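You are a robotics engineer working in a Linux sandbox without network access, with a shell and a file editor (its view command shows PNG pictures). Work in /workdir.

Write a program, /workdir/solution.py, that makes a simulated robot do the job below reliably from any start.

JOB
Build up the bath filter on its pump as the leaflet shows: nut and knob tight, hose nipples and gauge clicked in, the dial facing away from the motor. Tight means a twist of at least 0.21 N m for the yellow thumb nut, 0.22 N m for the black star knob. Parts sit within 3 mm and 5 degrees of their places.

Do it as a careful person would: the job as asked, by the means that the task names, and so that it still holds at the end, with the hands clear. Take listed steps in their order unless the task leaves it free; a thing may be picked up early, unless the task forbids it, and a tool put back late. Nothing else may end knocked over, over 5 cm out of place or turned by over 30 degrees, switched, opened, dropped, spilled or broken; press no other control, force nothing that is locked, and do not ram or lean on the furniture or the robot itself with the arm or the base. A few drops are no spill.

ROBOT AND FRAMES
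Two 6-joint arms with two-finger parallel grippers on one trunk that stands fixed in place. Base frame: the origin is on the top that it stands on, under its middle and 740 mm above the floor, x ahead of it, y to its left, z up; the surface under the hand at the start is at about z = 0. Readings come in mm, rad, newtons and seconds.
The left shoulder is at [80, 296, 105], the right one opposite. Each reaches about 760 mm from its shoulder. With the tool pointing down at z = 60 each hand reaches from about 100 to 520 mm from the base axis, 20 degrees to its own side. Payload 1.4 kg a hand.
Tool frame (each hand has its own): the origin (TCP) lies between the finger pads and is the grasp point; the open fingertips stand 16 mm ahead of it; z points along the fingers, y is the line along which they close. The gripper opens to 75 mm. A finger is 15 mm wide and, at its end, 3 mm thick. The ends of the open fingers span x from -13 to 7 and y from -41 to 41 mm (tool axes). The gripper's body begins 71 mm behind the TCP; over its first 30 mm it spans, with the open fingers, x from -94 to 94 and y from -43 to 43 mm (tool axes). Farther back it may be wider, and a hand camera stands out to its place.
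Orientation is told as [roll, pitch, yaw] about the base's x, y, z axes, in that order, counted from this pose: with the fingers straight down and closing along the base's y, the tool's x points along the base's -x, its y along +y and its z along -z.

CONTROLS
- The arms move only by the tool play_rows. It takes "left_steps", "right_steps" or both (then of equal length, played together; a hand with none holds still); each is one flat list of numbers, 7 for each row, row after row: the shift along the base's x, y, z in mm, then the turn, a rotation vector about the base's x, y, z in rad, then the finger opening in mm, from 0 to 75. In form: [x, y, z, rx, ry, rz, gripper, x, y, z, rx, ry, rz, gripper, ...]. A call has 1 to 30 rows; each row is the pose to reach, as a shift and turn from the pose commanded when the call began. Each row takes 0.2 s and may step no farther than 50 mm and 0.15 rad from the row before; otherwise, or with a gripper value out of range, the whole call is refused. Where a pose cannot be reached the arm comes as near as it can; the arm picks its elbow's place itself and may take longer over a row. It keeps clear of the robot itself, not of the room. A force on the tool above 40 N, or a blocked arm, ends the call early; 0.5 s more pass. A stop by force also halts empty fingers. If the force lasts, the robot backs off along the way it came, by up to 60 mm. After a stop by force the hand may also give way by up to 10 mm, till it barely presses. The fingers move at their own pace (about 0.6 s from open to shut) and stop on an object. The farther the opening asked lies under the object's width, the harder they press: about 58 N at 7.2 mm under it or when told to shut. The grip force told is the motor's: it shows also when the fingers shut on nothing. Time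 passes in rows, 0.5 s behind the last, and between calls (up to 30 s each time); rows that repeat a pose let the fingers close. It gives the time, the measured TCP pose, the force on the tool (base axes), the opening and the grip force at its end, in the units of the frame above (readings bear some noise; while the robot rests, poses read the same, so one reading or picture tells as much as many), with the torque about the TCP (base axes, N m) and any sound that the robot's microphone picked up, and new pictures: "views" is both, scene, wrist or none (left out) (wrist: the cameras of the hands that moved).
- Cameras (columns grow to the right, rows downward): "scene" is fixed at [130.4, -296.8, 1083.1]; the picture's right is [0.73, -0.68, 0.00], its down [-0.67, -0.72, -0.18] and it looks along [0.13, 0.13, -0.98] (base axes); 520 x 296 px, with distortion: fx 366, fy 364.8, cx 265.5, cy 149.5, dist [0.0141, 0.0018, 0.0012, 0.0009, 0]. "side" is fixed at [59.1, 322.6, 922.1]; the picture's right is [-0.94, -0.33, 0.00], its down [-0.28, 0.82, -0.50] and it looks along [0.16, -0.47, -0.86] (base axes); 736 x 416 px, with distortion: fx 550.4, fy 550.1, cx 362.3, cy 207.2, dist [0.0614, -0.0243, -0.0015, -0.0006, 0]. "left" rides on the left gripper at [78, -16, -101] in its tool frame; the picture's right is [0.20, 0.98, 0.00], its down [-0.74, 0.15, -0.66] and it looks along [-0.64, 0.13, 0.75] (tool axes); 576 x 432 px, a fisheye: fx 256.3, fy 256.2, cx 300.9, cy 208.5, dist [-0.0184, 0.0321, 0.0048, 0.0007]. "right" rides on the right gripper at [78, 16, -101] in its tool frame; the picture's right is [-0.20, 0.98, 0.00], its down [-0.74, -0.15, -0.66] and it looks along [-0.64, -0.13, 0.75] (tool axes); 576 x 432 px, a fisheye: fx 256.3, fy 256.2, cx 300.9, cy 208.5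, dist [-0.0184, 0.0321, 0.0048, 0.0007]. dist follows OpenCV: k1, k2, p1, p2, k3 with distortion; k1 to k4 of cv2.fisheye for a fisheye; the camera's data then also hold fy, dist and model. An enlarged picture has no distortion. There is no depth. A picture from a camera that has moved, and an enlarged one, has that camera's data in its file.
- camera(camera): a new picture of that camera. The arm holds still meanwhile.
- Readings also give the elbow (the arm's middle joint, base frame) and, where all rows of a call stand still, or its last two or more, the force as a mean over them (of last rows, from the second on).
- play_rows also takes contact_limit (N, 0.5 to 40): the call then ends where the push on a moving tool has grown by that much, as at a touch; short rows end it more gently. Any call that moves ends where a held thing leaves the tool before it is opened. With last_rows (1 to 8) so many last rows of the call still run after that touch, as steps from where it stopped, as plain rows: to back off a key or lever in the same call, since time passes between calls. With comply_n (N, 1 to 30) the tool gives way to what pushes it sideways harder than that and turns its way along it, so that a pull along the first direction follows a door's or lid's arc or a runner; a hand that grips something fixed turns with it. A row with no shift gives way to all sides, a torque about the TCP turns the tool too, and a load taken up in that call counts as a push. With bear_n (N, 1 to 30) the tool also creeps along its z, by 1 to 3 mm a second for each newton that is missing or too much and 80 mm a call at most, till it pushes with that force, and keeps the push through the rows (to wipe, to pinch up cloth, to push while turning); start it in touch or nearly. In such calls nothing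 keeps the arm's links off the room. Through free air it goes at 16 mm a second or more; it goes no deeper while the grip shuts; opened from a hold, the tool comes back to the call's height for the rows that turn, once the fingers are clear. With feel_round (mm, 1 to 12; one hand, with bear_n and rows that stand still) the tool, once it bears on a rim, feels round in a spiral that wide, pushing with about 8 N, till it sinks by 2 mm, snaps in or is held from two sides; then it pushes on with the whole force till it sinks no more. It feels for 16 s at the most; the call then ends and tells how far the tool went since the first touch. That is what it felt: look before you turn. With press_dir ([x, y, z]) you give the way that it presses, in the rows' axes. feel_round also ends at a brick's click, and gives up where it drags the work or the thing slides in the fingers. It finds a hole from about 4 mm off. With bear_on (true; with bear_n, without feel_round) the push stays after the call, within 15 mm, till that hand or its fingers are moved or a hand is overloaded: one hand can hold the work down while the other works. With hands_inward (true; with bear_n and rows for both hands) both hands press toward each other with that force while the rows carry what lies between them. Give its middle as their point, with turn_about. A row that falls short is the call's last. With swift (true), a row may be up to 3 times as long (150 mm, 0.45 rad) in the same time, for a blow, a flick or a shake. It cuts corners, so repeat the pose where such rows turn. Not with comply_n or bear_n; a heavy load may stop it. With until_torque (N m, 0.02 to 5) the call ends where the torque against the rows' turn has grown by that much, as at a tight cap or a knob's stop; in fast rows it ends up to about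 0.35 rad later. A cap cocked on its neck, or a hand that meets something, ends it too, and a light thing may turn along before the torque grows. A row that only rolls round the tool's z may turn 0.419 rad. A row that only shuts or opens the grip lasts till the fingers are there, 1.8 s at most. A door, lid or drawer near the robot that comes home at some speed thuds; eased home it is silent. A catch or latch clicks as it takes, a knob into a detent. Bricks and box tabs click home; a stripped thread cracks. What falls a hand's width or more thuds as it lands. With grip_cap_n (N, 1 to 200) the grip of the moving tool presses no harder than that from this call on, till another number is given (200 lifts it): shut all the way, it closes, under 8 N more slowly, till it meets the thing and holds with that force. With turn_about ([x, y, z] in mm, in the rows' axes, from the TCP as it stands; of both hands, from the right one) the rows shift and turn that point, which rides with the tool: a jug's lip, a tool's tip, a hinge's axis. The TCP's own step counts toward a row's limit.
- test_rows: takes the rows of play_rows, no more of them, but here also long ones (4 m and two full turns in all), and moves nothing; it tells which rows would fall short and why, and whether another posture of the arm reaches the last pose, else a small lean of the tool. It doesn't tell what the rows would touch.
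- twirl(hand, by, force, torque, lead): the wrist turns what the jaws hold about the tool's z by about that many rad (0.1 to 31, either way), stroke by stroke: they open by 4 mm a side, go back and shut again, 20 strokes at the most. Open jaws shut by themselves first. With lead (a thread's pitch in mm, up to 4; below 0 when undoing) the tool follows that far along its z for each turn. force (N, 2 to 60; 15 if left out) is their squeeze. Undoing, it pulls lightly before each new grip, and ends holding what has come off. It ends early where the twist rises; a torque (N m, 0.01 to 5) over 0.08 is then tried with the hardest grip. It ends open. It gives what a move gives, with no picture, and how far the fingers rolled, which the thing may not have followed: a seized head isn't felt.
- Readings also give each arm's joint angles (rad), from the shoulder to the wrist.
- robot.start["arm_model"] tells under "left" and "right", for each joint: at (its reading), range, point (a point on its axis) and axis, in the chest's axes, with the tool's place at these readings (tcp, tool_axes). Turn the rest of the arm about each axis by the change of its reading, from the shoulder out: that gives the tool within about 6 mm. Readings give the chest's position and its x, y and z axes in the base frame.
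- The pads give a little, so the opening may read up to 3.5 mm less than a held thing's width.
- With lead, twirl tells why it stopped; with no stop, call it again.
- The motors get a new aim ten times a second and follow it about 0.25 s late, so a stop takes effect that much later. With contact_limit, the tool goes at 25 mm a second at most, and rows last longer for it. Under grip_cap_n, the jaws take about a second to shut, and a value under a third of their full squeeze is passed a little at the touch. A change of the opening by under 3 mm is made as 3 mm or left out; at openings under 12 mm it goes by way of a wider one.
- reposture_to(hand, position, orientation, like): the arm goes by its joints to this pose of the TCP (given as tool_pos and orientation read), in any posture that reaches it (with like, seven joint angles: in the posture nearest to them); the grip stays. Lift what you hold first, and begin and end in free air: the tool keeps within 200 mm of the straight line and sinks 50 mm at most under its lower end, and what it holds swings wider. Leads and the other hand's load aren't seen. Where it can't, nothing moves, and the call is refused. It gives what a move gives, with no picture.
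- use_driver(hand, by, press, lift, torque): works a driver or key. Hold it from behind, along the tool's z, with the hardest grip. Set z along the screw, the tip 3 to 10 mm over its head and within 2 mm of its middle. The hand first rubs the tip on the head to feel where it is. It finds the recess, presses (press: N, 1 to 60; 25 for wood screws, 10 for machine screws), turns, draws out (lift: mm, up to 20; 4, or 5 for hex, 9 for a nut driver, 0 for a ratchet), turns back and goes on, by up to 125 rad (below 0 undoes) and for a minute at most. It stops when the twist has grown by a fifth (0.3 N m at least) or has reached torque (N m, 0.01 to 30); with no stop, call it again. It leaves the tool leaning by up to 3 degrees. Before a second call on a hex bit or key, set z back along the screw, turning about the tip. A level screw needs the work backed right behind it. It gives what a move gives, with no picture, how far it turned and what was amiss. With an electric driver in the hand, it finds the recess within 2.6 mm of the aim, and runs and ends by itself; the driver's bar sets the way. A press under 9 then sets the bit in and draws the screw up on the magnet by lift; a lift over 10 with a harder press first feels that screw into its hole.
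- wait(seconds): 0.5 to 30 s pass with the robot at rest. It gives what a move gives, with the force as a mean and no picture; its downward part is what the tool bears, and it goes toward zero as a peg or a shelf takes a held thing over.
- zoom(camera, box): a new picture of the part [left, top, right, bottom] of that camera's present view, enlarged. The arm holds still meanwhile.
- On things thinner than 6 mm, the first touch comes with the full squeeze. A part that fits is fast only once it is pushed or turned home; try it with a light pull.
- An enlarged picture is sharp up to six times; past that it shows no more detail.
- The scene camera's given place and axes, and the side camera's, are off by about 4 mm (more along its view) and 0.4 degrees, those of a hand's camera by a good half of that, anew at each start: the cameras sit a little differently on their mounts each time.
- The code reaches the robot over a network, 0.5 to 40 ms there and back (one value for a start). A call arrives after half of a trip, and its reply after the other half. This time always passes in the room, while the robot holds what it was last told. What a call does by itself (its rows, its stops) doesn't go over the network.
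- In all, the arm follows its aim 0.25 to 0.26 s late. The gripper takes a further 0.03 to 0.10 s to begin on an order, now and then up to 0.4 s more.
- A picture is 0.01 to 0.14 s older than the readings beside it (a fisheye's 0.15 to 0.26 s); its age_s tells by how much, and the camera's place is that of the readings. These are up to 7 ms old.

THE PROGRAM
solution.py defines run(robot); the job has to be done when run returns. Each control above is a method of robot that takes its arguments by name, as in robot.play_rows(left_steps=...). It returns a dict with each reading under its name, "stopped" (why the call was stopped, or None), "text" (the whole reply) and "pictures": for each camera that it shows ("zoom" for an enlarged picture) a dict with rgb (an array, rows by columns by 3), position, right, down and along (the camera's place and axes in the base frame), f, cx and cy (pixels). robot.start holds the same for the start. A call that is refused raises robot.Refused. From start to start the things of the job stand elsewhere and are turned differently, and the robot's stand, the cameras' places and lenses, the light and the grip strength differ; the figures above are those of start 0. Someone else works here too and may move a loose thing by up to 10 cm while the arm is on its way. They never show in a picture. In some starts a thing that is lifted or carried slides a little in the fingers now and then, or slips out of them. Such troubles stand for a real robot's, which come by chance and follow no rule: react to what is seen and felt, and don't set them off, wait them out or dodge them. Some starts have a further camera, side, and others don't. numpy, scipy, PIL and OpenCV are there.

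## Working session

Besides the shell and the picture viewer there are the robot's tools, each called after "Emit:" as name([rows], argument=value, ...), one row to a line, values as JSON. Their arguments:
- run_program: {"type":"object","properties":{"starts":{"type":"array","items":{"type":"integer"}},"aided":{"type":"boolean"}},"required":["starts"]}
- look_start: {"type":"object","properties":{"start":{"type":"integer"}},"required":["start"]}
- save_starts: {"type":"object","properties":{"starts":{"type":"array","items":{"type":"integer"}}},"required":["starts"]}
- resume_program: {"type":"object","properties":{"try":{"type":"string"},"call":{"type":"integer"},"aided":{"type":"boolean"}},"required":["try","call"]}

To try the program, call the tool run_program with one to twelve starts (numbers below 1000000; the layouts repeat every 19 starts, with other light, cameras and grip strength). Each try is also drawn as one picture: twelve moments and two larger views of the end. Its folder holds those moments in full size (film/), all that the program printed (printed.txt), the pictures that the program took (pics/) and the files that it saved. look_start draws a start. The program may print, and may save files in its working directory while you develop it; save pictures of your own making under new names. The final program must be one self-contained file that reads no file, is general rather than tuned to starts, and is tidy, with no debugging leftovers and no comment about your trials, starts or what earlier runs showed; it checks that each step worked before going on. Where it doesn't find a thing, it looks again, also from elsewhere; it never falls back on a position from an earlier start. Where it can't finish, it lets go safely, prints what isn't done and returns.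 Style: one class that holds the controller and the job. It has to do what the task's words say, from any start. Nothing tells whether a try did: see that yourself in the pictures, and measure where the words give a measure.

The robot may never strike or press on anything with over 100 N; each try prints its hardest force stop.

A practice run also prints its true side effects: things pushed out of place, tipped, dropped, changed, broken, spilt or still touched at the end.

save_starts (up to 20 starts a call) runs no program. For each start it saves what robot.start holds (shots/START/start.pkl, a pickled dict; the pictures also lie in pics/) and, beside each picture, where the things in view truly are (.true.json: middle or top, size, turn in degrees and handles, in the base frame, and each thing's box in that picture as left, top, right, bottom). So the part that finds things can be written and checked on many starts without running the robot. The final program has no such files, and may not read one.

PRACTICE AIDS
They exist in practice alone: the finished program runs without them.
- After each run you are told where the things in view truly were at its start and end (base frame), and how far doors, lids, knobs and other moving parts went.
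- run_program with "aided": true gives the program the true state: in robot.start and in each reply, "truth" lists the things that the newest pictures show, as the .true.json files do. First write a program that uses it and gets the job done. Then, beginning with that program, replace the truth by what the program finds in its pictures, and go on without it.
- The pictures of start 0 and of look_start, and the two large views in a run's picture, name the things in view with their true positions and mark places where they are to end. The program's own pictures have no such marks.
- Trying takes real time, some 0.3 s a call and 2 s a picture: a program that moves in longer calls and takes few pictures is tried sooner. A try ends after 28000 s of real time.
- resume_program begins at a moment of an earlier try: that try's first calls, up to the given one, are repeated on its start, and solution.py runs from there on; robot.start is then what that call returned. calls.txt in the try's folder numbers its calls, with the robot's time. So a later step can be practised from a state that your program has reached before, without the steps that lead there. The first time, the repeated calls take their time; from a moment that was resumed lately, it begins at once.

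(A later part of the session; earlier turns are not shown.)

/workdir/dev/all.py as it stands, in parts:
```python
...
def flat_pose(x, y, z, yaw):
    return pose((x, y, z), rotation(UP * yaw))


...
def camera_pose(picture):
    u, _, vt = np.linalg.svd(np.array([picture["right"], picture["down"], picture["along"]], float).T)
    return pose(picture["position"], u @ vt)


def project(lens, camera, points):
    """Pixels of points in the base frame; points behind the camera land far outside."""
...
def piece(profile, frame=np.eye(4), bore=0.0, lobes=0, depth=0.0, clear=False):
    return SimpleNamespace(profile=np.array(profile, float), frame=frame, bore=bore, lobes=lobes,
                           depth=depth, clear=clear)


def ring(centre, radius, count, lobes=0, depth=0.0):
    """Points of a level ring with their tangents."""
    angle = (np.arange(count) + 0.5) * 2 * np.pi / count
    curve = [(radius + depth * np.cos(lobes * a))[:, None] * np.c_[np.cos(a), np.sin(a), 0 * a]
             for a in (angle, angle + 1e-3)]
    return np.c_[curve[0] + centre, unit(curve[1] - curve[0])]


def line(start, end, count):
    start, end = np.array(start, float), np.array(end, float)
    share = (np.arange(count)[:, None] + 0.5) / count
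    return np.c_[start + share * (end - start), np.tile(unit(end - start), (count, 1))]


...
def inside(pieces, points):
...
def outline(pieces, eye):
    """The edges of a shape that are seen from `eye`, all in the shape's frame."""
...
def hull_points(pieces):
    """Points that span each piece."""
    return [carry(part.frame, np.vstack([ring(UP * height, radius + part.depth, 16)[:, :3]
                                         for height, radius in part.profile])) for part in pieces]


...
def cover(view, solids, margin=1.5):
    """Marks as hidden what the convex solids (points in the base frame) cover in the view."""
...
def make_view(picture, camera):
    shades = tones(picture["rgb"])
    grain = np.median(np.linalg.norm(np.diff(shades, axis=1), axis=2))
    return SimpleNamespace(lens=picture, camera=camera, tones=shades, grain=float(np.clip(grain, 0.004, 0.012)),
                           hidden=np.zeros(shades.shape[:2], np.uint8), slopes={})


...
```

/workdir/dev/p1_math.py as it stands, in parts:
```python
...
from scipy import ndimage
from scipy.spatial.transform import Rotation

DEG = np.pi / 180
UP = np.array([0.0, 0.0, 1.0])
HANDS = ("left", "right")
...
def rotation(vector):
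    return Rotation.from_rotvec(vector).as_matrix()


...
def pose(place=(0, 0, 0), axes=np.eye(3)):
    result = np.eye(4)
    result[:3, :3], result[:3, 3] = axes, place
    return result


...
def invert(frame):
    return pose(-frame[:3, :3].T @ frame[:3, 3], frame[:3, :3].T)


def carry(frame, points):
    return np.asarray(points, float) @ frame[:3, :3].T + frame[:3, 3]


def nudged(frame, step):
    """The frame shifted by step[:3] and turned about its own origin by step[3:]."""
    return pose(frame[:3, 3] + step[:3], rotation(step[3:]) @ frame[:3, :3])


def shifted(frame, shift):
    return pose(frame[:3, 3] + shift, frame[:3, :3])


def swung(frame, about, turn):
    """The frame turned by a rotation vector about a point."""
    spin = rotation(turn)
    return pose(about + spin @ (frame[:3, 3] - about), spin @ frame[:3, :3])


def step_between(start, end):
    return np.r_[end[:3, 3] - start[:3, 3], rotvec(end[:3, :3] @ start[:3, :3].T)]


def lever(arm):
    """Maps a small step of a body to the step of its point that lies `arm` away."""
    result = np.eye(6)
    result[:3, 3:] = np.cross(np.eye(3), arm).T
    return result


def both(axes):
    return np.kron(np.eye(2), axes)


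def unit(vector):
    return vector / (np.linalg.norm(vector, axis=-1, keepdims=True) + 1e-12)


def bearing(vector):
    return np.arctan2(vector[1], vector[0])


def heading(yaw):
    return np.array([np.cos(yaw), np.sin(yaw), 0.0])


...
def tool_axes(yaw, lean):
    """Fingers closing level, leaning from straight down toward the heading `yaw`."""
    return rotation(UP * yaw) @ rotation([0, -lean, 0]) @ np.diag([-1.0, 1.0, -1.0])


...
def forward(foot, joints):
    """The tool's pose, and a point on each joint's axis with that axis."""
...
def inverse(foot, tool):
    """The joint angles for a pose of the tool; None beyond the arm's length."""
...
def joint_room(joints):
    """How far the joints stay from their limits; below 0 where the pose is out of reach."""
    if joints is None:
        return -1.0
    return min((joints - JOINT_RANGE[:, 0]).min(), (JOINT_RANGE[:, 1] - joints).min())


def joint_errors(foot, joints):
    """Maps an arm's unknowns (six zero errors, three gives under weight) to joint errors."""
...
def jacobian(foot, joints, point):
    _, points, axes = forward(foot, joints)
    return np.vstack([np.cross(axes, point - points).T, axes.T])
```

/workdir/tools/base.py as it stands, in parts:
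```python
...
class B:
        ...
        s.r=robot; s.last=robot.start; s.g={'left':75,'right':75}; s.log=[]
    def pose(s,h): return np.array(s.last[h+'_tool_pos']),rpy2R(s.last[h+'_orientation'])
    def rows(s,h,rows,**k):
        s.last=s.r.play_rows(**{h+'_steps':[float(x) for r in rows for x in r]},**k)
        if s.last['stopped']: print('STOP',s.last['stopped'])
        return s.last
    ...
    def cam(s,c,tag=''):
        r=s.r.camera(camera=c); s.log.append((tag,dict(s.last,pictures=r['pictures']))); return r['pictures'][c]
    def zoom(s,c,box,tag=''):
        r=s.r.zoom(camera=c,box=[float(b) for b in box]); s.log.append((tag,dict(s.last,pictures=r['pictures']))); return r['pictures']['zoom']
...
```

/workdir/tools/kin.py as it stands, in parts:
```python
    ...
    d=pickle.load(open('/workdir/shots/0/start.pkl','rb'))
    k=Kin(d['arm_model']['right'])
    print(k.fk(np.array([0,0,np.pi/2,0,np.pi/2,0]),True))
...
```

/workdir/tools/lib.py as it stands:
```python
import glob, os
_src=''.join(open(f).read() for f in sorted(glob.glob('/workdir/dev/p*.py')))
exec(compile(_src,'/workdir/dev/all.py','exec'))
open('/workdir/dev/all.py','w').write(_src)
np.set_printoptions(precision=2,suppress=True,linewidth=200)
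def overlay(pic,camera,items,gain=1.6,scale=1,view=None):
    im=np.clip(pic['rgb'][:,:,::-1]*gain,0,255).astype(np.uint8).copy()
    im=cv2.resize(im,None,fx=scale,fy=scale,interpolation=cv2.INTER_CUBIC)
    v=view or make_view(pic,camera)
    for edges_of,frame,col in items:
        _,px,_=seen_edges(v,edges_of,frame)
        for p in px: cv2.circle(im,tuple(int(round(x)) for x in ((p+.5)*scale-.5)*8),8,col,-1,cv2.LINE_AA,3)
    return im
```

View /workdir/view/m.png

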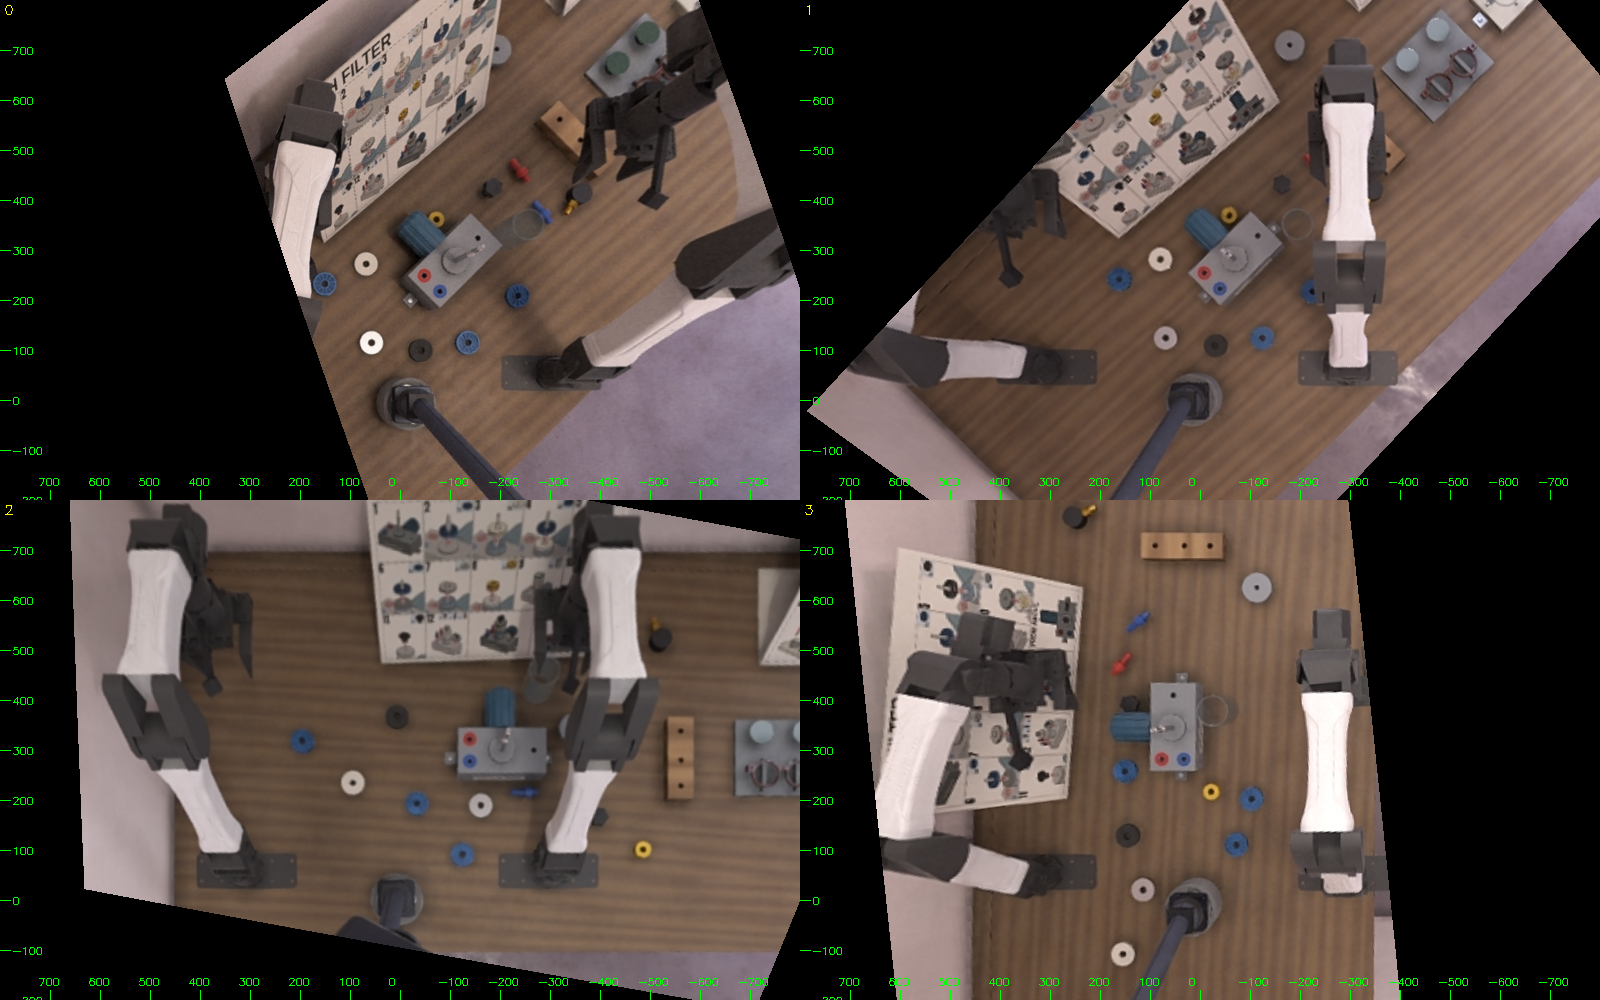

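```bash
cd /workdir && cat > dev/p3_shapes.py <<'EOF'


# The parts stand upright as they are fitted, with the foot at the origin.

PLUG = piece([(0, 3.7), (1.4, 5.05), (15.4, 5.05)])
SHAPES = {
    "disc": [piece([(0, 23), (8, 23)], bore=6.3)],
    "nut": [piece([(2.5, 15), (14, 15)], bore=6.0)],
    "sleeve": [piece([(0, 29.6), (80, 29.6)], bore=27.0, clear=True)],
    "lid": [piece([(0, 26), (4, 26)], bore=4.5), piece([(4, 29.5), (12.6, 29.5), (14, 28.1)], bore=4.5)],
    "knob": [piece([(0, 9), (17.5, 9)]), piece([(17.5, 17.5), (29, 17.5)], lobes=6, depth=1.55)],
    "nipple": [PLUG, piece([(15.4, 9.7), (29.4, 9.7)]), piece([(29.4, 4.6), (34, 4.6)]),
               piece([(34, 6.1), (41, 4.8)]), piece([(41, 6.1), (48, 4.8)]), piece([(48, 6.1), (54, 4.6)])],
    "gauge": [PLUG, piece([(15.4, 7.6), (28, 7.6)]),
              piece([(0, 20), (20, 20)], pose((-10, 0, 46.9), rotation([0, np.pi / 2, 0])))],
}

# The pump's frame has its origin under the rod, x toward the motor and y toward the two rings.

DECK = 50.0
ROD = [piece([(56, 6), (104, 6)]), piece([(104, 5.9), (119, 5.9)]), piece([(119, 5), (121.5, 5)]),
       piece([(121.5, 3.8), (138, 3.8)]), piece([(138, 3.9), (152.5, 3.9)])]
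ROD_TOP = 152.5
PORTS = {"red nipple": (21, 60), "blue nipple": (-21, 60), "gauge": (0, -61.9)}
DECK_CORNERS = [(-42.9, -85.8, DECK), (42.9, -85.8, DECK), (42.9, 82, DECK), (-42.9, 82, DECK)]
DECK_EDGES = np.vstack([ring((*port, DECK), 5.07, 20) for port in PORTS.values()]
                       + [ring((side, 60, DECK + 0.15), 12.8, 40) for side in (-21, 21)]
                       + [line(DECK_CORNERS[k - 1], DECK_CORNERS[k], 30) for k in range(4)])


# The hand, in its tool frame

def finger_corners(side, opening):
    """The tip, the outer near edge, the inner near edge's end and the inner far edge."""
    corners = np.array([(7, -0.1, 16), (7, 2.85, 16), (7, 7.65, -10.9), (7, 19.85, -40), (7, 2.6, -40),
                        (-4.8, -0.1, 16), (-36.1, 1.15, -20)])
    return (corners + (0, opening / 2, 0)) * (1, side, 1)


def finger_edges(opening):
    spans = ((0, 1, 3), (1, 2, 20), (2, 3, 14), (5, 0, 8), (5, 6, 20))
    return np.vstack([line(*finger_corners(side, opening)[[a, b]], count)
                      for side in (-1, 1) for a, b, count in spans])


def hand_hulls(opening):
    """Convex solids that together hide what the hand hides."""
    hulls = [np.array([(x, y, z) for x in (-94, 8) for y in (-60, 0, 60) for z in (-58, -90)])]
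    for side in (-1, 1):
        corners = finger_corners(side, opening)
        base = (np.array([(7, 2, -60), (7, 26, -60), (-94, 2, -56), (-94, 20, -56)]) + (0, opening / 2, 0))
        hulls += [corners[[0, 1, 2, 4, 5, 6]], np.vstack([corners[[2, 3, 4, 6]], base * (1, side, 1)])]
    return hulls


def hand_probes(opening, camera):
    """Balls (x, y, z, radius) that fill the hand. The fingertips may come nearer to things."""
    probes = []
    for z, far, thick, radius in ((16, -4.8, 2.9, -5), (8, -12, 4.3, -5), (0, -19, 5.7, -4.5), (-10, -27, 7.5, -4),
                                  (-22, -38, 12, -3), (-36, -55, 18, -2), (-52, -92, 23, 0)):
        for x in np.linspace(far, 7, int(2 + (7 - far) / 11)):
            probes += [(x, side * (opening / 2 + y), z, radius) for side in (-1, 1) for y in (0, thick)]
    probes += [(x, y, -79, 7) for x in np.linspace(-86, 0, 9) for y in np.linspace(-36, 36, 7)]
    probes += [(-44, 0, -115, 32), (-44, 0, -170, 38), (*(camera + (7, 0, -8)), 20)]
    probes += [(*point, 9) for point in np.linspace((-10, 0, -123), camera + (0, 0, -12), 7)]
    return np.array(probes, float)


def link_probes(points):
    """Balls that fill the upper arm, the forearm and the wrist, from the joints' points."""
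    spans = ((1, 2, 6, 48), (2, 3, 6, 45), (3, 4, 2, 42))
    return np.vstack([np.c_[np.linspace(points[a], points[b], count + 1)[1:], np.full(count, radius)]
                      for a, b, count, radius in spans])


def shape_probes(kind):
    points = np.vstack(hull_points(SHAPES[kind]))
    return np.c_[points, np.full(len(points), -6.0)]


# Solids that the arms keep clear of: boxes whose upright edges may be rounded

def block(frame, low, high, rounding=0.0):
    low, high = np.array(low, float), np.array(high, float)
    return invert(frame @ pose((low + high) / 2)), (high - low) / 2, rounding


def post(frame, radius, low, high):
    return block(frame, (-radius, -radius, low), (radius, radius, high), radius)


def shape_solids(kind, frame, margin=0.0):
    pieces = SHAPES[kind][:2] + [piece([(29, 6), (54, 6)])] if kind == "nipple" else SHAPES[kind]
    return [post(frame @ part.frame, part.profile[:, 1].max() + part.depth + margin,
                 part.profile[0, 0] - margin, part.profile[-1, 0] + margin) for part in pieces]


def packed(solids):
    return tuple(np.array(column) for column in zip(*solids))


def gaps(solids, probes):
    """The least gap between the balls and each of the packed solids."""
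    frames, halves, roundings = solids
    local = np.abs(frames[:, :3, :3] @ probes[:, :3].T + frames[:, :3, 3:]) - halves[..., None]
    x, y, z = local[:, 0] + roundings[:, None], local[:, 1] + roundings[:, None], local[:, 2]
    side = np.hypot(np.maximum(x, 0), np.maximum(y, 0)) + np.minimum(np.maximum(x, y), 0) - roundings[:, None]
    gap = np.hypot(np.maximum(side, 0), np.maximum(z, 0)) + np.minimum(np.maximum(side, z), 0)
    return (gap - probes[:, 3]).min(1)


def pump_solids(pump):
    motor = pump @ pose((0, 0, 30), rotation([0, np.pi / 2, 0]))
    return [block(pump, (-43, -86, -9), (43, 82, DECK)), post(motor, 30, 43, 123),
            block(pump, (-12, -104, -9), (12, 100, 8)), post(pump, 26, 0, 56),
            post(pump, 6, 0, 121), post(pump, 4, 0, ROD_TOP)]


def bench_solids(pump):
    """The bench, the walls behind and beside it and what stands at the next work place."""
    return [block(np.eye(4), (-2000, -2000, -500), (2000, 2000, 0)),
            block(pump, (400, -2000, -500), (900, 2000, 2000)), block(pump, (-2000, 638, -500), (2000, 900, 2000)),
            block(pump, (-90, -385, -9), (80, -325, 26)), block(pump, (-90, -900, -9), (95, -465, 45)),
            block(pump, (160, -1000, -9), (400, -500, 275))]


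def stand_solids(feet):
    solids = [post(np.eye(4), 54, -9, 110), post(np.eye(4), 30, 0, 1000)]
    for foot in feet.values():
        solids += [block(pose(foot), (-37, -102, -9), (37, 102, 22)), post(pose(foot), 55, 0, 150)]
    return solids


def leaflet_solids(frame):
    """Its frame stands on the middle of the sheet's lower edge, with x pointing behind the sheet."""
    return [block(frame @ pose(axes=rotation([0, LEAFLET_LEAN, 0])), (-2, -213, -20), (60, 213, 285)),
            block(frame, (95, -213, -9), (200, 213, 268))]


LEAFLET_LEAN = 20 * DEG
EOF
cat > dev/p5_builder.py <<'EOF'


class Unfinished(Exception):
    """A step that could not be done."""


STEPS = ("blue grid", "white disc", "blue grid", "carbon disc", "blue grid", "steel plate", "nut", "sleeve",
         "lid", "knob", "gauge", "blue nipple", "red nipple")
CLEAR = 5.5
OPEN = 75.0
LOOK_NOISE = np.diag([0.7, 0.7, 0.7, 0.0025, 0.0025, 0.0025]) ** 2


class Builder:
    """Controls the two arms and does the job."""

    def __init__(self, robot):
        self.robot = robot
        self.state = {key: value for key, value in robot.start.items() if key != "pictures"}
        self.lens = {name: {key: value for key, value in picture.items() if key != "rgb"} | {
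            "size": picture["rgb"].shape[1::-1]} for name, picture in robot.start["pictures"].items()}
        self.foot = {hand: np.r_[robot.start["arm_model"][hand]["point"][0][:2], 0.0] for hand in HANDS}
        self.mount = {hand: invert(self.reading(hand)) @ camera_pose(self.lens[hand]) for hand in HANDS}
        self.opening = dict.fromkeys(HANDS, OPEN)
        self.load = dict.fromkeys(HANDS)
        # Unknowns of each arm (nine of its joints, six of its camera), then the pump's place and turn.
        arm = [0.022] * 6 + [0.0012, 0.002, 0.008] + [2.2] * 3 + [0.005] * 3
        self.errors = np.zeros(33)
        self.doubt = np.diag(np.square(arm + arm + [8, 8, 0.03]))
        self.pump = None
        self.leaflet = None
        self.worker = None
        self.parts = []
        self.heard = ""

    # Where the arms truly are

    def reading(self, hand):
        axes = Rotation.from_euler("xyz", self.state[hand + "_orientation"]).as_matrix()
        return pose(self.state[hand + "_tool_pos"], axes @ np.diag([-1.0, 1.0, -1.0]))

    @staticmethod
    def unknowns(hand):
        return 15 * HANDS.index(hand) + np.arange(15)

    def joint_error(self, hand, joints):
        return joint_errors(self.foot[hand], joints) @ self.errors[self.unknowns(hand)[:9]]

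    def joints(self, hand):
        read = inverse(self.foot[hand], self.reading(hand))
        return read + self.joint_error(hand, read)

    def tool(self, hand):
        return forward(self.foot[hand], self.joints(hand))[0]

    def as_read(self, hand, tool):
        joints = inverse(self.foot[hand], tool)
        if joints is None:
            raise Unfinished("a pose is out of reach")
        read = joints - self.joint_error(hand, joints)
        return forward(self.foot[hand], joints - self.joint_error(hand, read))[0]

    def eye(self, hand):
        """The hand's camera in its tool frame."""
        return nudged(self.mount[hand], self.errors[self.unknowns(hand)[9:]])

    def camera(self, hand):
        return self.tool(hand) @ self.eye(hand)

    def width(self, hand):
        return self.state[hand + "_grip_width"]

    # Moving

    def call(self, control, **arguments):
        reply = getattr(self.robot, control)(**arguments)
        self.state.update({key: value for key, value in reply.items() if key != "pictures"})
        self.heard += reply.get("sound") or ""
        return reply

    def play(self, hand, poses, opening=None, pace=45.0, spin=0.14, still=0, **options):
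        """Goes through the poses in straight lines. Gives why it was stopped, or None."""
        if opening is not None:
            self.opening[hand] = float(np.clip(opening, 0, OPEN))
        start, rows = self.reading(hand), []
        targets = [self.as_read(hand, tool) for tool in poses]
        while targets:
            last = rows[-1] if rows else np.zeros(6)
            step = step_between(start, targets[0]) - last
            count = int(np.ceil(max(np.linalg.norm(step[:3]) / pace, np.linalg.norm(step[3:]) / spin, 0.5)))
            rows.append(last + step / count)
            if count == 1:
                targets.pop(0)
            if not targets:
                rows += rows[-1:] * min(still, 30 - len(rows))
            if not targets or len(rows) == 30 or np.linalg.norm(rows[-1][3:]) > 2.4:
                steps = np.c_[rows, np.full(len(rows), self.opening[hand])].ravel().tolist()
                stopped = self.call("play_rows", **{hand + "_steps": steps}, **options)["stopped"]
                if stopped:
                    return stopped
                start, rows = nudged(start, rows[-1]), []
        return None

    def settle(self, hand, tool, within_mm=0.6, tries=3, **options):
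        """Goes straight to a pose and takes out what the soft joints leave."""
        for _ in range(tries):
            stopped = self.play(hand, [tool], still=2, **options)
            miss = step_between(self.tool(hand), tool)
            if stopped or np.linalg.norm(miss[:3]) + 40 * np.linalg.norm(miss[3:]) < within_mm:
                break
        return stopped

    def grip(self, hand, opening, **options):
        rows = 2 + int(abs(opening - self.width(hand)) / 25) + 4 * (opening < self.width(hand))
        return self.play(hand, [self.tool(hand)], opening, still=rows, **options)

    # Keeping clear

    def solids(self, hand, but=None):
        """All that this hand has to keep clear of."""
        solids = stand_solids(self.foot)
        if self.pump is not None:
            solids += bench_solids(self.pump) + pump_solids(self.pump)
        if self.leaflet is not None:
            solids += leaflet_solids(self.leaflet)
        for part in self.parts:
            if part is not but and part.pose is not None and part not in self.load.values():
                solids += shape_solids(part.kind, part.pose, 0 if part.fitted else 3)
        other = HANDS[hand == "left"]
        tool, points, _ = forward(self.foot[other], self.joints(other))
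        balls = np.vstack([link_probes(points), np.c_[carry(tool, [(-10, 0, -15), (-44, 0, -90), (60, 0, -110)]),
                                                     [55, 75, 45]]])
        return packed(solids + [post(pose(ball[:3]), ball[3], -ball[3], ball[3]) for ball in balls])

    def probes(self, hand, opening, kind=None, grip=None):
        probes = hand_probes(opening, self.mount[hand][:3, 3])
        if kind is None:
            return probes
        load = shape_probes(kind)
        return np.vstack([probes, np.c_[carry(grip, load[:, :3]), load[:, 3]]])

    def clearances(self, hand, joints, probes, solids):
        """The gaps between the arm and each solid, and last between its hand and its own upper arm."""
        tool, points, _ = forward(self.foot[hand], joints)
        balls = np.c_[carry(tool, probes[:, :3]), probes[:, 3]]
        links = link_probes(points)
        own = np.linalg.norm(balls[:, None, :3] - links[:4, :3], axis=2) - balls[:, 3:] - links[:4, 3]
        return np.r_[gaps(solids, np.vstack([balls, links[2:]])), own.min()]

    def awkward(self, hand, tools, probes, solids):
        """What speaks against a run of poses; infinite where one is out of reach or touches something."""
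        cost = 0.0
        for tool in tools:
            joints = inverse(self.foot[hand], tool)
            room = -1 if joints is None else joint_room(joints - self.joint_error(hand, joints))
            if room < 0.04:
                return np.inf
            clear = self.clearances(hand, joints, probes, solids)
            if clear.min() < CLEAR:
                return np.inf
            cost = max(cost, (np.maximum(22 - clear, 0) ** 2).sum() / 100 + (max(0.3 - room, 0) / 0.12) ** 2
                       + (max(joints[2] - 2.55, 0) / 0.3) ** 2 + (max(0.9 - joints[2], 0) / 0.3) ** 2)
        return cost

    def lifts(self, hand, joints):
        """Raised postures near the given one."""
        tool = forward(self.foot[hand], joints)[0]
        away = tool[:3, 3] - self.foot[hand]
        yaw, reach = bearing(tool[:3, 1]) - np.pi / 2, np.hypot(*away[:2])
        lean = np.arctan2(tool[:3, 2] @ heading(yaw), -tool[2, 2])
        poses = [shifted(tool, UP * rise) for rise in (40, 90, 150)]
        poses += [pose(tool[:3, 3] + UP * rise, tool_axes(yaw, lean + more))
                  for rise, more in ((90, 0.35), (170, 0.6))]
        poses += [pose(self.foot[hand] + heading(bearing(away)) * np.clip(reach, 250, far) + UP * height,
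                       tool_axes(bearing(away), tilt * DEG))
                  for far, height, tilt in ((400, 215, 30), (270, 215, 30), (400, 290, 50), (280, 330, 55))]
        postures = [inverse(self.foot[hand], each) for each in poses]
        return [each for each in postures if joint_room(each) > 0.08]

    def route(self, hand, goal, probes, solids):
        """Joint angles along a clear way to the goal."""
        start = self.joints(hand)
        nodes = [start, goal] + self.lifts(hand, start) + self.lifts(hand, goal)
        places = np.array([forward(self.foot[hand], node)[0][:3, 3] for node in nodes])
        ends = [self.clearances(hand, node, probes, solids) for node in nodes[:2]]
        lengths = 1.5 + np.maximum(np.abs(np.array(nodes)[:, None] - nodes).max(2) / 0.12,
                                   np.linalg.norm(places[:, None] - places, axis=2) / 40)
        known = {}

        def passable(a, b):
            for joints in np.linspace(nodes[a], nodes[b], int(2.5 * lengths[a, b])):
                from_ends = np.linalg.norm(forward(self.foot[hand], joints)[0][:3, 3] - places[:2], axis=1)
                wanted = np.minimum(24, np.minimum(*(end - 2 + 0.2 * way for end, way in zip(ends, from_ends))))
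                if (self.clearances(hand, joints, probes, solids) < wanted).any():
                    return False
            return True

        while True:
            total, before = dijkstra(lengths, indices=0, return_predecessors=True)
            if not np.isfinite(total[1]):
                raise Unfinished("no clear way for the arm")
            way = [1]
            while way[0]:
                way.insert(0, before[way[0]])
            for a, b in zip(way, way[1:]):
                if not known.setdefault((a, b), (a, b) in known or passable(a, b)):
                    lengths[a, b] = lengths[b, a] = np.inf
                    break
            else:
                return np.vstack([np.linspace(nodes[a], nodes[b], int(lengths[a, b]) + 1)[1:]
                                  for a, b in zip(way, way[1:])])

    def travel(self, hand, tool, opening=None):
        """Takes the hand to a pose in free air, round what is in the way."""
        load = self.load[hand]
        widest = max(self.width(hand), opening or 0)
        probes = self.probes(hand, widest, *((load.kind, load.grip) if load else ()))
        for _ in range(3):
            way = self.route(hand, inverse(self.foot[hand], tool), probes, self.solids(hand))
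            stopped = self.play(hand, [forward(self.foot[hand], joints)[0] for joints in way], opening, still=2)
            miss = step_between(self.tool(hand), tool)
            if not stopped and np.linalg.norm(miss[:3]) < 25 and np.linalg.norm(miss[3:]) < 0.15:
                if np.linalg.norm(miss[:3]) > 3:
                    self.settle(hand, tool, 2)
                return
            if load and not self.holds(hand):
                return
        raise Unfinished(f"the {hand} arm is held up: {stopped}")

    def holds(self, hand):
        return self.width(hand) > BREADTH[self.load[hand].kind] - 7

    # Looking

    def look(self, hand, centre, radius):
        """An enlarged picture of a ball of space, with what the hand hides marked."""
        lens, camera = self.lens[hand], self.camera(hand)
        pixel = project(lens, camera, centre)[0]
        half = max(lens["f"] * np.arctan2(radius, np.linalg.norm(centre - camera[:3, 3])), 40)
        half = min(half, lens["size"][1] / 2)
        pixel = np.clip(pixel, half, np.array(lens["size"]) - half)
        picture = self.call("zoom", camera=hand, box=np.r_[pixel - half, pixel + half].tolist())["pictures"]["zoom"]
        view = make_view(picture, self.camera(hand) @ invert(self.reading(hand) @ self.mount[hand])
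                         @ camera_pose(picture))
        view.hand, view.tool, view.eye = hand, self.tool(hand), self.camera(hand)
        return view

    def hide(self, view, but=None):
        """Marks what the hand, its load and the nearer parts hide of the thing `but`."""
        view.hidden[:] = 0
        cover(view, [carry(view.tool, hull) for hull in hand_hulls(self.width(view.hand))])
        for part in self.parts:
            frame = view.tool @ part.grip if part is self.load[view.hand] else part.pose
            if part is not but and frame is not None and part.kind != "sleeve":
                if but is None and (part.fitted or part is self.load[view.hand]) or (
                        but is not None and frame[2, 3] > (but.pose[2, 3] + 5)):
                    cover(view, [carry(frame, hull) for hull in hull_points(SHAPES[part.kind])])

    def slopes(self, hand, point):
        """How a thing at this point seems to move with each unknown of the arm that looks at it."""
        joints = self.joints(hand)
        slopes = np.zeros((6, len(self.errors)))
        slopes[:, self.unknowns(hand)] = -np.c_[
            jacobian(self.foot[hand], joints, point) @ joint_errors(self.foot[hand], joints),
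            lever(point - self.camera(hand)[:3, 3]) @ both(self.tool(hand)[:3, :3])]
        return slopes

    def learn(self, slopes, spread, found):
        """Takes a fit into the unknowns (a Kalman update)."""
        gain = self.doubt @ slopes.T @ np.linalg.inv(spread)
        self.errors += gain @ found.step
        self.doubt -= gain @ (spread - found.spread) @ gain.T
        if self.pump is not None:
            moved = nudged(self.pump, np.r_[self.errors[30:32], 0, 0, 0, self.errors[32]])
            for part in self.parts:
                if part.fitted:
                    part.pose = moved @ invert(self.pump) @ part.pose
            self.pump, self.errors[30:] = moved, 0

    def see_fingers(self, hand):
        """Finds how the camera sits on the hand, from the open fingers."""
        for _ in range(2):
            view = self.look(hand, carry(self.tool(hand), (0, 0, -5)), 62)
            view.camera = invert(view.tool) @ view.camera
            slopes = np.zeros((6, len(self.errors)))
            slopes[:, self.unknowns(hand)[9:]] = -lever(-self.eye(hand)[:3, 3])
            spread = slopes @ self.doubt @ slopes.T + np.diag([0.3] * 3 + [0.004] * 3) ** 2
            found = fit(view, lambda eye: finger_edges(self.width(hand)), np.eye(4), spread, search=7)
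            if found.support > 0.45 and found.surprise < 5:
                self.learn(slopes, spread, found)
                return True
        return False

    def pump_edges(self, eye):
        edges = DECK_EDGES
        rays = edges[:, None, :3] + unit(eye - edges[:, :3])[:, None] * np.arange(3, 200, 3.0)[:, None]
        tower = [piece([(DECK, 7.5), (ROD_TOP + 2, 7.5)])]
        if any(part.fitted and part.kind == "sleeve" for part in self.parts):
            tower = [piece([(DECK, 31), (134, 31)])]
        return edges[~inside(tower, rays).any(1)]

    def see_pump(self, hand):
        """The pump's pose as this hand sees it from where it is, or None."""
        view = self.look(hand, carry(self.pump, (0, 0, DECK)), 115)
        self.hide(view)
        slopes = self.slopes(hand, self.pump[:3, 3])
        slopes[[0, 1, 5], [30, 31, 32]] = 1
        spread = slopes @ self.doubt @ slopes.T + LOOK_NOISE
        doubt = np.sqrt(np.trace(spread[:3, :3]))
        found = fit(view, self.pump_edges, self.pump, spread, search=4 + 2 * doubt, reach=min(2 + doubt / 3, 6))
        if found.support < 0.5 or found.count < 50 or found.surprise > 9:
            return None
        self.learn(slopes, spread, found)
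        return self.camera(hand) @ invert(view.eye) @ found.pose

    def see_loose(self, hand, part, doubt):
        """Finds a part on the bench near where it is thought to be."""
        kind = part.kind
        middle = carry(part.pose, UP * MIDDLE[kind])
        slopes = self.slopes(hand, part.pose[:3, 3])
        spread = slopes @ self.doubt @ slopes.T + LOOK_NOISE
        search = 2 * doubt + 2 * np.sqrt(np.trace(spread[:3, :3]))
        view = self.look(hand, middle, SIZE[kind] + search)
        self.hide(view, part)
        turning = lever(part.pose[:3, 3] - middle)[:, 5]
        spread += np.diag([doubt, doubt, 0, 0, 0, 0]) ** 2 * 4 + np.outer(turning, turning) * 0.15 ** 2
        if kind in ("nipple", "gauge"):
            rolling = np.r_[0, 0, 0, part.pose[:3, 2]] * (0.02 if kind == "gauge" else 0.001)
            spread += np.outer(rolling, rolling)
        turns = {"knob": (0, 15, 30, 45), "nipple": (0, -12, 12), "gauge": (0, -12, 12)}.get(kind, (0,))
        fits = [fit(view, lambda eye: outline(SHAPES[kind], eye), swung(part.pose, middle, UP * turn * DEG),
                    spread, search) for turn in (turns if doubt > 3 else turns[:1])]
        found = max(fits, key=lambda each: each.support)
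        if found.support < SUPPORT[kind] or found.surprise > 6:
            return False
        self.learn(slopes, spread, found)
        part.pose = self.camera(hand) @ invert(view.eye) @ found.pose
        return True

    def see_load(self, hand):
        """Finds how the part sits in the fingers."""
        part = self.load[hand]
        part.pose = self.tool(hand) @ part.grip
        view = self.look(hand, carry(part.pose, UP * MIDDLE[part.kind]), SIZE[part.kind] + 10)
        self.hide(view, part)
        view.camera = invert(view.tool) @ view.camera
        for slide, pivot in ((1.0, 0.03), (4.0, 0.15)):
            spread = np.diag([slide, 0.6, slide, 0.012, pivot, 0.012]) ** 2
            spread = lever(part.grip[:3, 3] - (2, 0, 10)) @ spread @ lever(part.grip[:3, 3] - (2, 0, 10)).T
            found = fit(view, lambda eye: outline(SHAPES[part.kind], eye), part.grip, spread, search=3 * slide)
            if found.support > SUPPORT[part.kind] and found.surprise < 5:
                part.grip = found.pose
                return True
        return False


BREADTH = {"disc": 46, "nut": 30, "sleeve": 59, "lid": 59, "knob": 34, "nipple": 19, "gauge": 40}
MIDDLE = {"disc": 4, "nut": 7, "sleeve": 40, "lid": 7, "knob": 20, "nipple": 27, "gauge": 36}
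SIZE = {"disc": 26, "nut": 19, "sleeve": 52, "lid": 33, "knob": 25, "nipple": 29, "gauge": 38}
SUPPORT = dict.fromkeys(SIZE, 0.25)
EOF
sed -i 's/^from scipy.spatial.transform import Rotation/from scipy.sparse.csgraph import dijkstra\nfrom scipy.spatial.transform import Rotation/' dev/p1_math.py
python3 - <<'EOF'
import pickle
L=pickle.load(open('/workdir/runs/007_start12/log.pkl','rb'))
print(L[7][1]['text']); print(L[7][1].keys())
import json,glob
print(open(sorted(glob.glob('/workdir/runs/007_start12/pics/*zoom.json'))[-1]).read())
EOF
```

```text
t: 24.5
left_tool_pos: [399.7, 297.7, 119.3]
left_orientation: [-0.003, -0.006, 0.002]
left_force: [0.0, 0.5, 0.5]
left_wrist_torque: [-0.01, -0.01, -0.01]
left_grip_width: 75.0
left_finger_force: 0.0
left_joint angles: [0.003, 0.431, 0.0, 1.319, 1.386, 1.567, 0.007]
left_elbow: [189.8, 299.2, 345.0]
right_tool_pos: [421.7, -277.0, 131.1]
right_orientation: [-0.004, -0.264, 0.061]
right_force: [-2.8, -0.6, -0.3]
right_wrist_torque: [0.02, 0.06, -0.05]
right_grip_width: 75.0
right_finger_force: 0.1
right_joint angles: [0.065, 0.272, 0.0, 1.48, 1.127, 1.576, 0.003]
right_elbow: [151.0, -293.9, 358.9]
right joints allow a turn about the tool's z of: [2.094, -2.094]
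chest position: [0.0, 0.1, 105.0]
chest axes: [[1.0, 0.0, 0.0], [0.0, 1.0, 0.0], [0.0, 0.0, 1.0]]
dict_keys(['stopped', 'text', 't', 'left_tool_pos', 'left_orientation', 'left_force', 'left_wrist_torque', 'left_grip_width', 'left_finger_force', 'left_joint angles', 'left_elbow', 'right_tool_pos', 'right_orientation', 'right_force', 'right_wrist_torque', 'right_grip_width', 'right_finger_force', 'right_joint angles', 'right_elbow', "right joints allow a turn about the tool's z of", 'chest position', 'chest axes', 'pictures'])
{"position": [102.0, -412.7, 139.4], "right": [1.0, 0.0075, 0.0026], "down": [0.004, -0.7539, 0.657], "along": [0.0069, -0.6569, -0.7539], "f": 902.9, "cx": 308.9, "cy": 524.3, "age_s": 0.223}
```

```bash
cd /workdir && python3 - <<'EOF'
s=open('dev/p5_builder.py').read()
i=s.index('\n\nBREADTH = {')
open('dev/p5_builder.py','w').write(s[:i])
open('dev/p4_kinds.py','w').write('''

# By kind of part: its breadth between the fingers, the height of its middle, the radius that holds it

BREADTH = {"disc": 46, "nut": 30, "sleeve": 59, "lid": 59, "knob": 34, "nipple": 19, "gauge": 40}
MIDDLE = {"disc": 4, "nut": 7, "sleeve": 40, "lid": 7, "knob": 20, "nipple": 27, "gauge": 36}
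SIZE = {"disc": 26, "nut": 19, "sleeve": 52, "lid": 33, "knob": 25, "nipple": 29, "gauge": 38}
SUPPORT = dict.fromkeys(SIZE, 0.25)
HEIGHT = {"disc": 8, "nut": 14, "sleeve": 80, "lid": 14, "knob": 29, "nipple": 20, "gauge": 20}
HOLD = {"disc": 1.2, "nut": 3.0, "sleeve": 45, "lid": 4.5, "knob": 14}
SQUEEZE = {"disc": 25, "nut": 25, "sleeve": 20, "lid": 25, "knob": 25, "nipple": 40, "gauge": 40}
LEANS = {"disc": (15, 22, 30), "nut": (15, 22, 30), "sleeve": (30, 38), "lid": (18, 25, 32), "knob": (20, 27, 34)}


def grasp_on(kind, frame, yaw, lean):
    """The tool's pose that grips an upright part by its rim."""
    axes, across = tool_axes(yaw, lean), 1 + 4 * lean
    rise = max((7 - across) * np.sin(lean), (-4.8 - across) * np.sin(lean))
    return pose(frame[:3, 3] + UP * (HOLD[kind] + rise) - axes @ (across, 0, 16), axes)


def gape(kind):
    return min(BREADTH[kind] + 18, OPEN)
''')
open('dev/p6_job.py','w').write('''
    # Fetching

    def best_yaw(self, hand, place, poses_at, probes, solids, span=120):
        """The heading of the hand at which the poses are easiest, with their cost."""
        outward = bearing(place - self.foot[hand])
        turns = np.arange(-span, span + 1, 12) * DEG
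        costs = [self.awkward(hand, poses_at(outward + turn), probes, solids) + 0.5 * turn ** 2 for turn in turns]
        return min(costs), outward + turns[np.argmin(costs)]

    def plan_grasp(self, hand, part, frame, lean):
        kind = part.kind

        def poses(yaw):
            grasp = grasp_on(kind, frame, yaw, lean)
            return [grasp, shifted(grasp, UP * (HEIGHT[kind] - HOLD[kind] + 25))]

        return self.best_yaw(hand, frame[:3, 3], poses, self.probes(hand, gape(kind)), self.solids(hand, part))

    def pick(self, hand, part, yaw, lean):
        """Grips a part that lies on the bench and lifts it."""
        kind = part.kind
        over = HEIGHT[kind] - HOLD[kind]
        self.travel(hand, shifted(grasp_on(kind, part.pose, yaw, lean), UP * (over + 25)), gape(kind))
        if not self.see_loose(hand, part, 6):
            return False
        self.settle(hand, shifted(grasp_on(kind, part.pose, yaw, lean), UP * (over + 4)), 1.5)
        if not self.see_loose(hand, part, 1):
            return False
        self.settle(hand, grasp_on(kind, part.pose, yaw, lean), 1.0, pace=15)
        self.grip(hand, 0, grip_cap_n=SQUEEZE[kind])
        part.grip = invert(self.tool(hand)) @ part.pose
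        part.grip[1, 3] = 0
        self.load[hand] = part
        self.play(hand, [shifted(self.tool(hand), UP * 25)], pace=15, still=1)
        return self.holds(hand) and self.see_load(hand)
''')
EOF
cat > tools/devrun.py <<'EOF'
"""Development wrapper: logging, overlays and checkpoints around the job code."""
import os,sys,pickle,time,json
os.environ.setdefault('OMP_NUM_THREADS','1')
sys.path.insert(0,'/workdir/tools')
import lib
from lib import *
class Proxy:
    def __init__(s,robot): s.r=robot; s.start=robot.start; s.Refused=robot.Refused; s.n=0; s.log=[]; s.truth=robot.start.get('truth'); s.verbose=False
    def __getattr__(s,name):
        def f(**k):
            r=getattr(s.r,name)(**k); s.n+=1
            if r.get('truth') is not None: s.truth=r['truth']
            s.log.append((s.n,name,k,{a:b for a,b in r.items() if a not in('pictures',)}))
            if r.get('stopped'): print(f'   [{s.n}] STOP',r['stopped'])
            for l in r['text'].split('\n'):
                if any(w in l.lower() for w in('sound','click','thud','crack','heard','short')): print(f'   [{s.n}] TEXT',l)
            return r
        return f
FITS=[]; PROXY=[None]
_fit=lib.fit
def logged_fit(view,edges_of,guess,spread,search=0.0,reach=2.5):
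    f=_fit(view,edges_of,guess,spread,search,reach); who=sys._getframe(1).f_code.co_name
    n=PROXY[0].n; k=len(FITS)
    loc=sys._getframe(1).f_locals; part=loc.get('part'); nm=getattr(part,'name','')
    print(f'   [{n}] fit{k} {who} {nm} step',f.step[:3],np.degrees(f.step[3:]),'sup %.2f n %d sur %.1f'%(f.support,f.count,f.surprise))
    FITS.append(dict(n=n,who=who,name=nm,kind=getattr(part,'kind',''),lens={a:b for a,b in view.lens.items() if a!='rgb'},camera=view.camera,hidden=np.packbits(view.hidden),guess=guess,spread=spread,search=search,reach=reach,pose=f.pose,support=f.support,width=PROXY[0].b.width(view.hand) if hasattr(view,'hand') else 0))
    rgb=view.lens['rgb']; im=overlay(view.lens,view.camera,[(edges_of,f.pose,(0,255,0))],gain=float(np.clip(110/rgb.mean(),1,2.2)),view=view)
    cs,_=cv2.findContours(view.hidden,cv2.RETR_LIST,cv2.CHAIN_APPROX_SIMPLE); cv2.drawContours(im,cs,-1,(255,0,255),1)
    cv2.putText(im,f'{who} {nm} {f.support:.2f}',(4,im.shape[0]-8),0,.6,(0,255,255),2)
    cv2.imwrite(f'f{k:03d}.jpg',im)
    if not os.path.exists(f'r{n:04d}.npy'): pass
    return f
lib.fit=logged_fit
def begin(robot,resume=None):
    p=Proxy(robot); PROXY[0]=p
    if resume:
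        d=pickle.load(open(resume,'rb')); b=Builder.__new__(Builder); b.__dict__.update(d['b']); b.robot=p; p.n=d['n']
        b.state.update({k:v for k,v in robot.start.items() if k!='pictures'})
    else: b=Builder(p)
    p.b=b
    return b,p
def checkpoint(b,tag=''):
    p=b.robot; pickle.dump(dict(n=p.n,b={k:v for k,v in b.__dict__.items() if k!='robot'}),open(f'cp{p.n}.pkl','wb'))
    print(f'== checkpoint {p.n} t={b.state["t"]} {tag}')
def finish(b):
    pickle.dump(dict(fits=FITS,log=b.robot.log),open('log.pkl','wb'))
    print('errors L',np.degrees(b.errors[:9]),b.errors[9:12],np.degrees(b.errors[12:15])); print('errors R',np.degrees(b.errors[15:24]),b.errors[24:27],np.degrees(b.errors[27:30]))
NAMES={'blue filter grid':('blue grid','disc'),'white filter disc':('white disc','disc'),'black carbon disc':('carbon disc','disc'),'steel press plate':('steel plate','disc'),'clear filter sleeve':('sleeve','sleeve'),'grey filter lid':('lid','lid'),'yellow thumb nut':('nut','nut'),'black star knob':('knob','knob'),'red hose nipple':('red nipple','nipple'),'blue hose nipple':('blue nipple','nipple'),'pressure gauge':('gauge','gauge')}
def truth_things(start):
    import glob
    T={}
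    for f in glob.glob(f'/workdir/shots/{start}/pics/*.true.json'):
        for t in json.load(open(f))['things']: T[(t['name'],tuple(t['centre']))]=t
    return list(T.values())
def truth_pose(t):
    name,kind=NAMES[t['name']]; c=t['centre']
    if kind in('nipple','gauge'):
        return flat_pose(c[0],c[1],9.7 if kind=='nipple' else 10,(t['yaw']-90)*DEG)@pose(axes=rotation([0,np.pi/2,0]))@pose((0,0,-27 if kind=='nipple' else -33.4))
    return flat_pose(c[0],c[1],0,0)
def use_truth(b,start):
    for t in truth_things(start):
        if t['name'] in NAMES:
            name,kind=NAMES[t['name']]; b.parts.append(Part(name,kind,truth_pose(t)))
        c=t['centre']
        if t['name']=='fittings holder': b.pump=flat_pose(c[0],c[1],0,(t['yaw']+90)*DEG)@pose((5,355,0))
        if t['name']=='filter leaflet': b.leaflet=flat_pose(c[0],c[1],0,(t['yaw']+90)*DEG)@pose((-97,0,0))
def report(b,h,tag=''):
    s=b.state; print(f'  {tag} t={s["t"]} tool',b.tool(h)[:3,3],'F',s[h+'_force'],'T',s[h+'_wrist_torque'],'w',s[h+'_grip_width'],s[h+'_finger_force'])
EOF
python3 - <<'EOF'
s=open('/workdir/dev/p5_builder.py').read()
s=s.replace('''class Unfinished(Exception):
    """A step that could not be done."""


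''','''class Unfinished(Exception):
    """A step that could not be done."""


class Part:
    def __init__(self, name, kind, frame):
        self.name, self.kind, self.pose, self.grip, self.fitted = name, kind, frame, None, False


''')
open('/workdir/dev/p5_builder.py','w').write(s)
EOF
cat > solution.py <<'EOF'
import sys; sys.path.insert(0,'/workdir/tools')
from devrun import *
def onto_rod(b,h,part,lean,floor):
    def seat(pump,z): return carry(pump,UP*z)
    def tool_for(pump,z,yaw):
        foot=carry(part.grip,(0,0,0)); up=part.grip[:3,2]
        axes=tool_axes(yaw,np.arctan2(-up[0],-up[2]))
        axes=rotation(np.cross(axes@up,pump[:3,2]))@axes
        return pose(seat(pump,z)-axes@foot,axes)
    probes=b.probes(h,gape(part.kind)); 
    cost,yaw=b.best_yaw(h,b.pump[:3,3],lambda y:[tool_for(b.pump,z,y) for z in(165,90)],probes,b.solids(h))
    print('place',cost,np.degrees(yaw))
    b.travel(h,tool_for(b.pump,175,yaw))
    for z in(160,157,156):
        pump=b.see_pump(h); b.see_load(h)
        print('  rel',(invert(pump)@b.tool(h)@part.grip)[:3,2:].T)
        b.settle(h,tool_for(pump,z,yaw),0.5)
    pump=b.see_pump(h); print('  rel',(invert(pump)@b.tool(h)@part.grip)[:3,2:].T)
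    for z in (140,125,118,112,105,90,floor):
        b.play(h,[tool_for(pump,z,yaw)],pace=6,still=2); report(b,h,f'z={z}'); print('     rel',(invert(pump)@b.tool(h)@part.grip)[:3,2:].T)
        if z in(125,112):
            p2=b.see_pump(h); b.see_load(h)
            if p2 is not None: print('  seen',(invert(p2)@b.tool(h)@part.grip)[:3,2:].T)
    b.grip(h,gape(part.kind)); part.pose=b.tool(h)@part.grip; b.load[h]=None; part.fitted=True
    b.play(h,[shifted(b.tool(h),UP*(175-floor))],pace=25,still=2)
    b.see_pump(h)
def run(robot):
    b,p=begin(robot); use_truth(b,12); h='right'
    try:
        b.travel(h,pose(carry(b.pump,(0,0,200)),tool_axes(0.4,25*DEG)))
        print(b.see_fingers(h)); b.see_pump(h)
        for yaw,lean in((-0.6,30),(1.3,30)):
            b.travel(h,pose(carry(b.pump,(0,0,200)),tool_axes(yaw,lean*DEG))); b.see_pump(h)
        checkpoint(b,'calibrated')
        for name,floor in(('blue grid',70),('white disc',70)):
            part=min((q for q in b.parts if q.name==name and not q.fitted),key=lambda q:abs(np.linalg.norm(q.pose[:3,3]-b.foot[h])-300))
            t0=time.time(); cost,yaw=b.plan_grasp(h,part,part.pose,15*DEG); print('pick',part.pose[:3,3],cost,np.degrees(yaw),time.time()-t0)
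            print(b.pick(h,part,yaw,15*DEG)); report(b,h); print(part.grip)
            onto_rod(b,h,part,15*DEG,floor); checkpoint(b,name)
    finally: finish(b)
EOF
python3 -c "
import sys; sys.path.insert(0,'tools'); import devrun"
```

```text
(no output)
```

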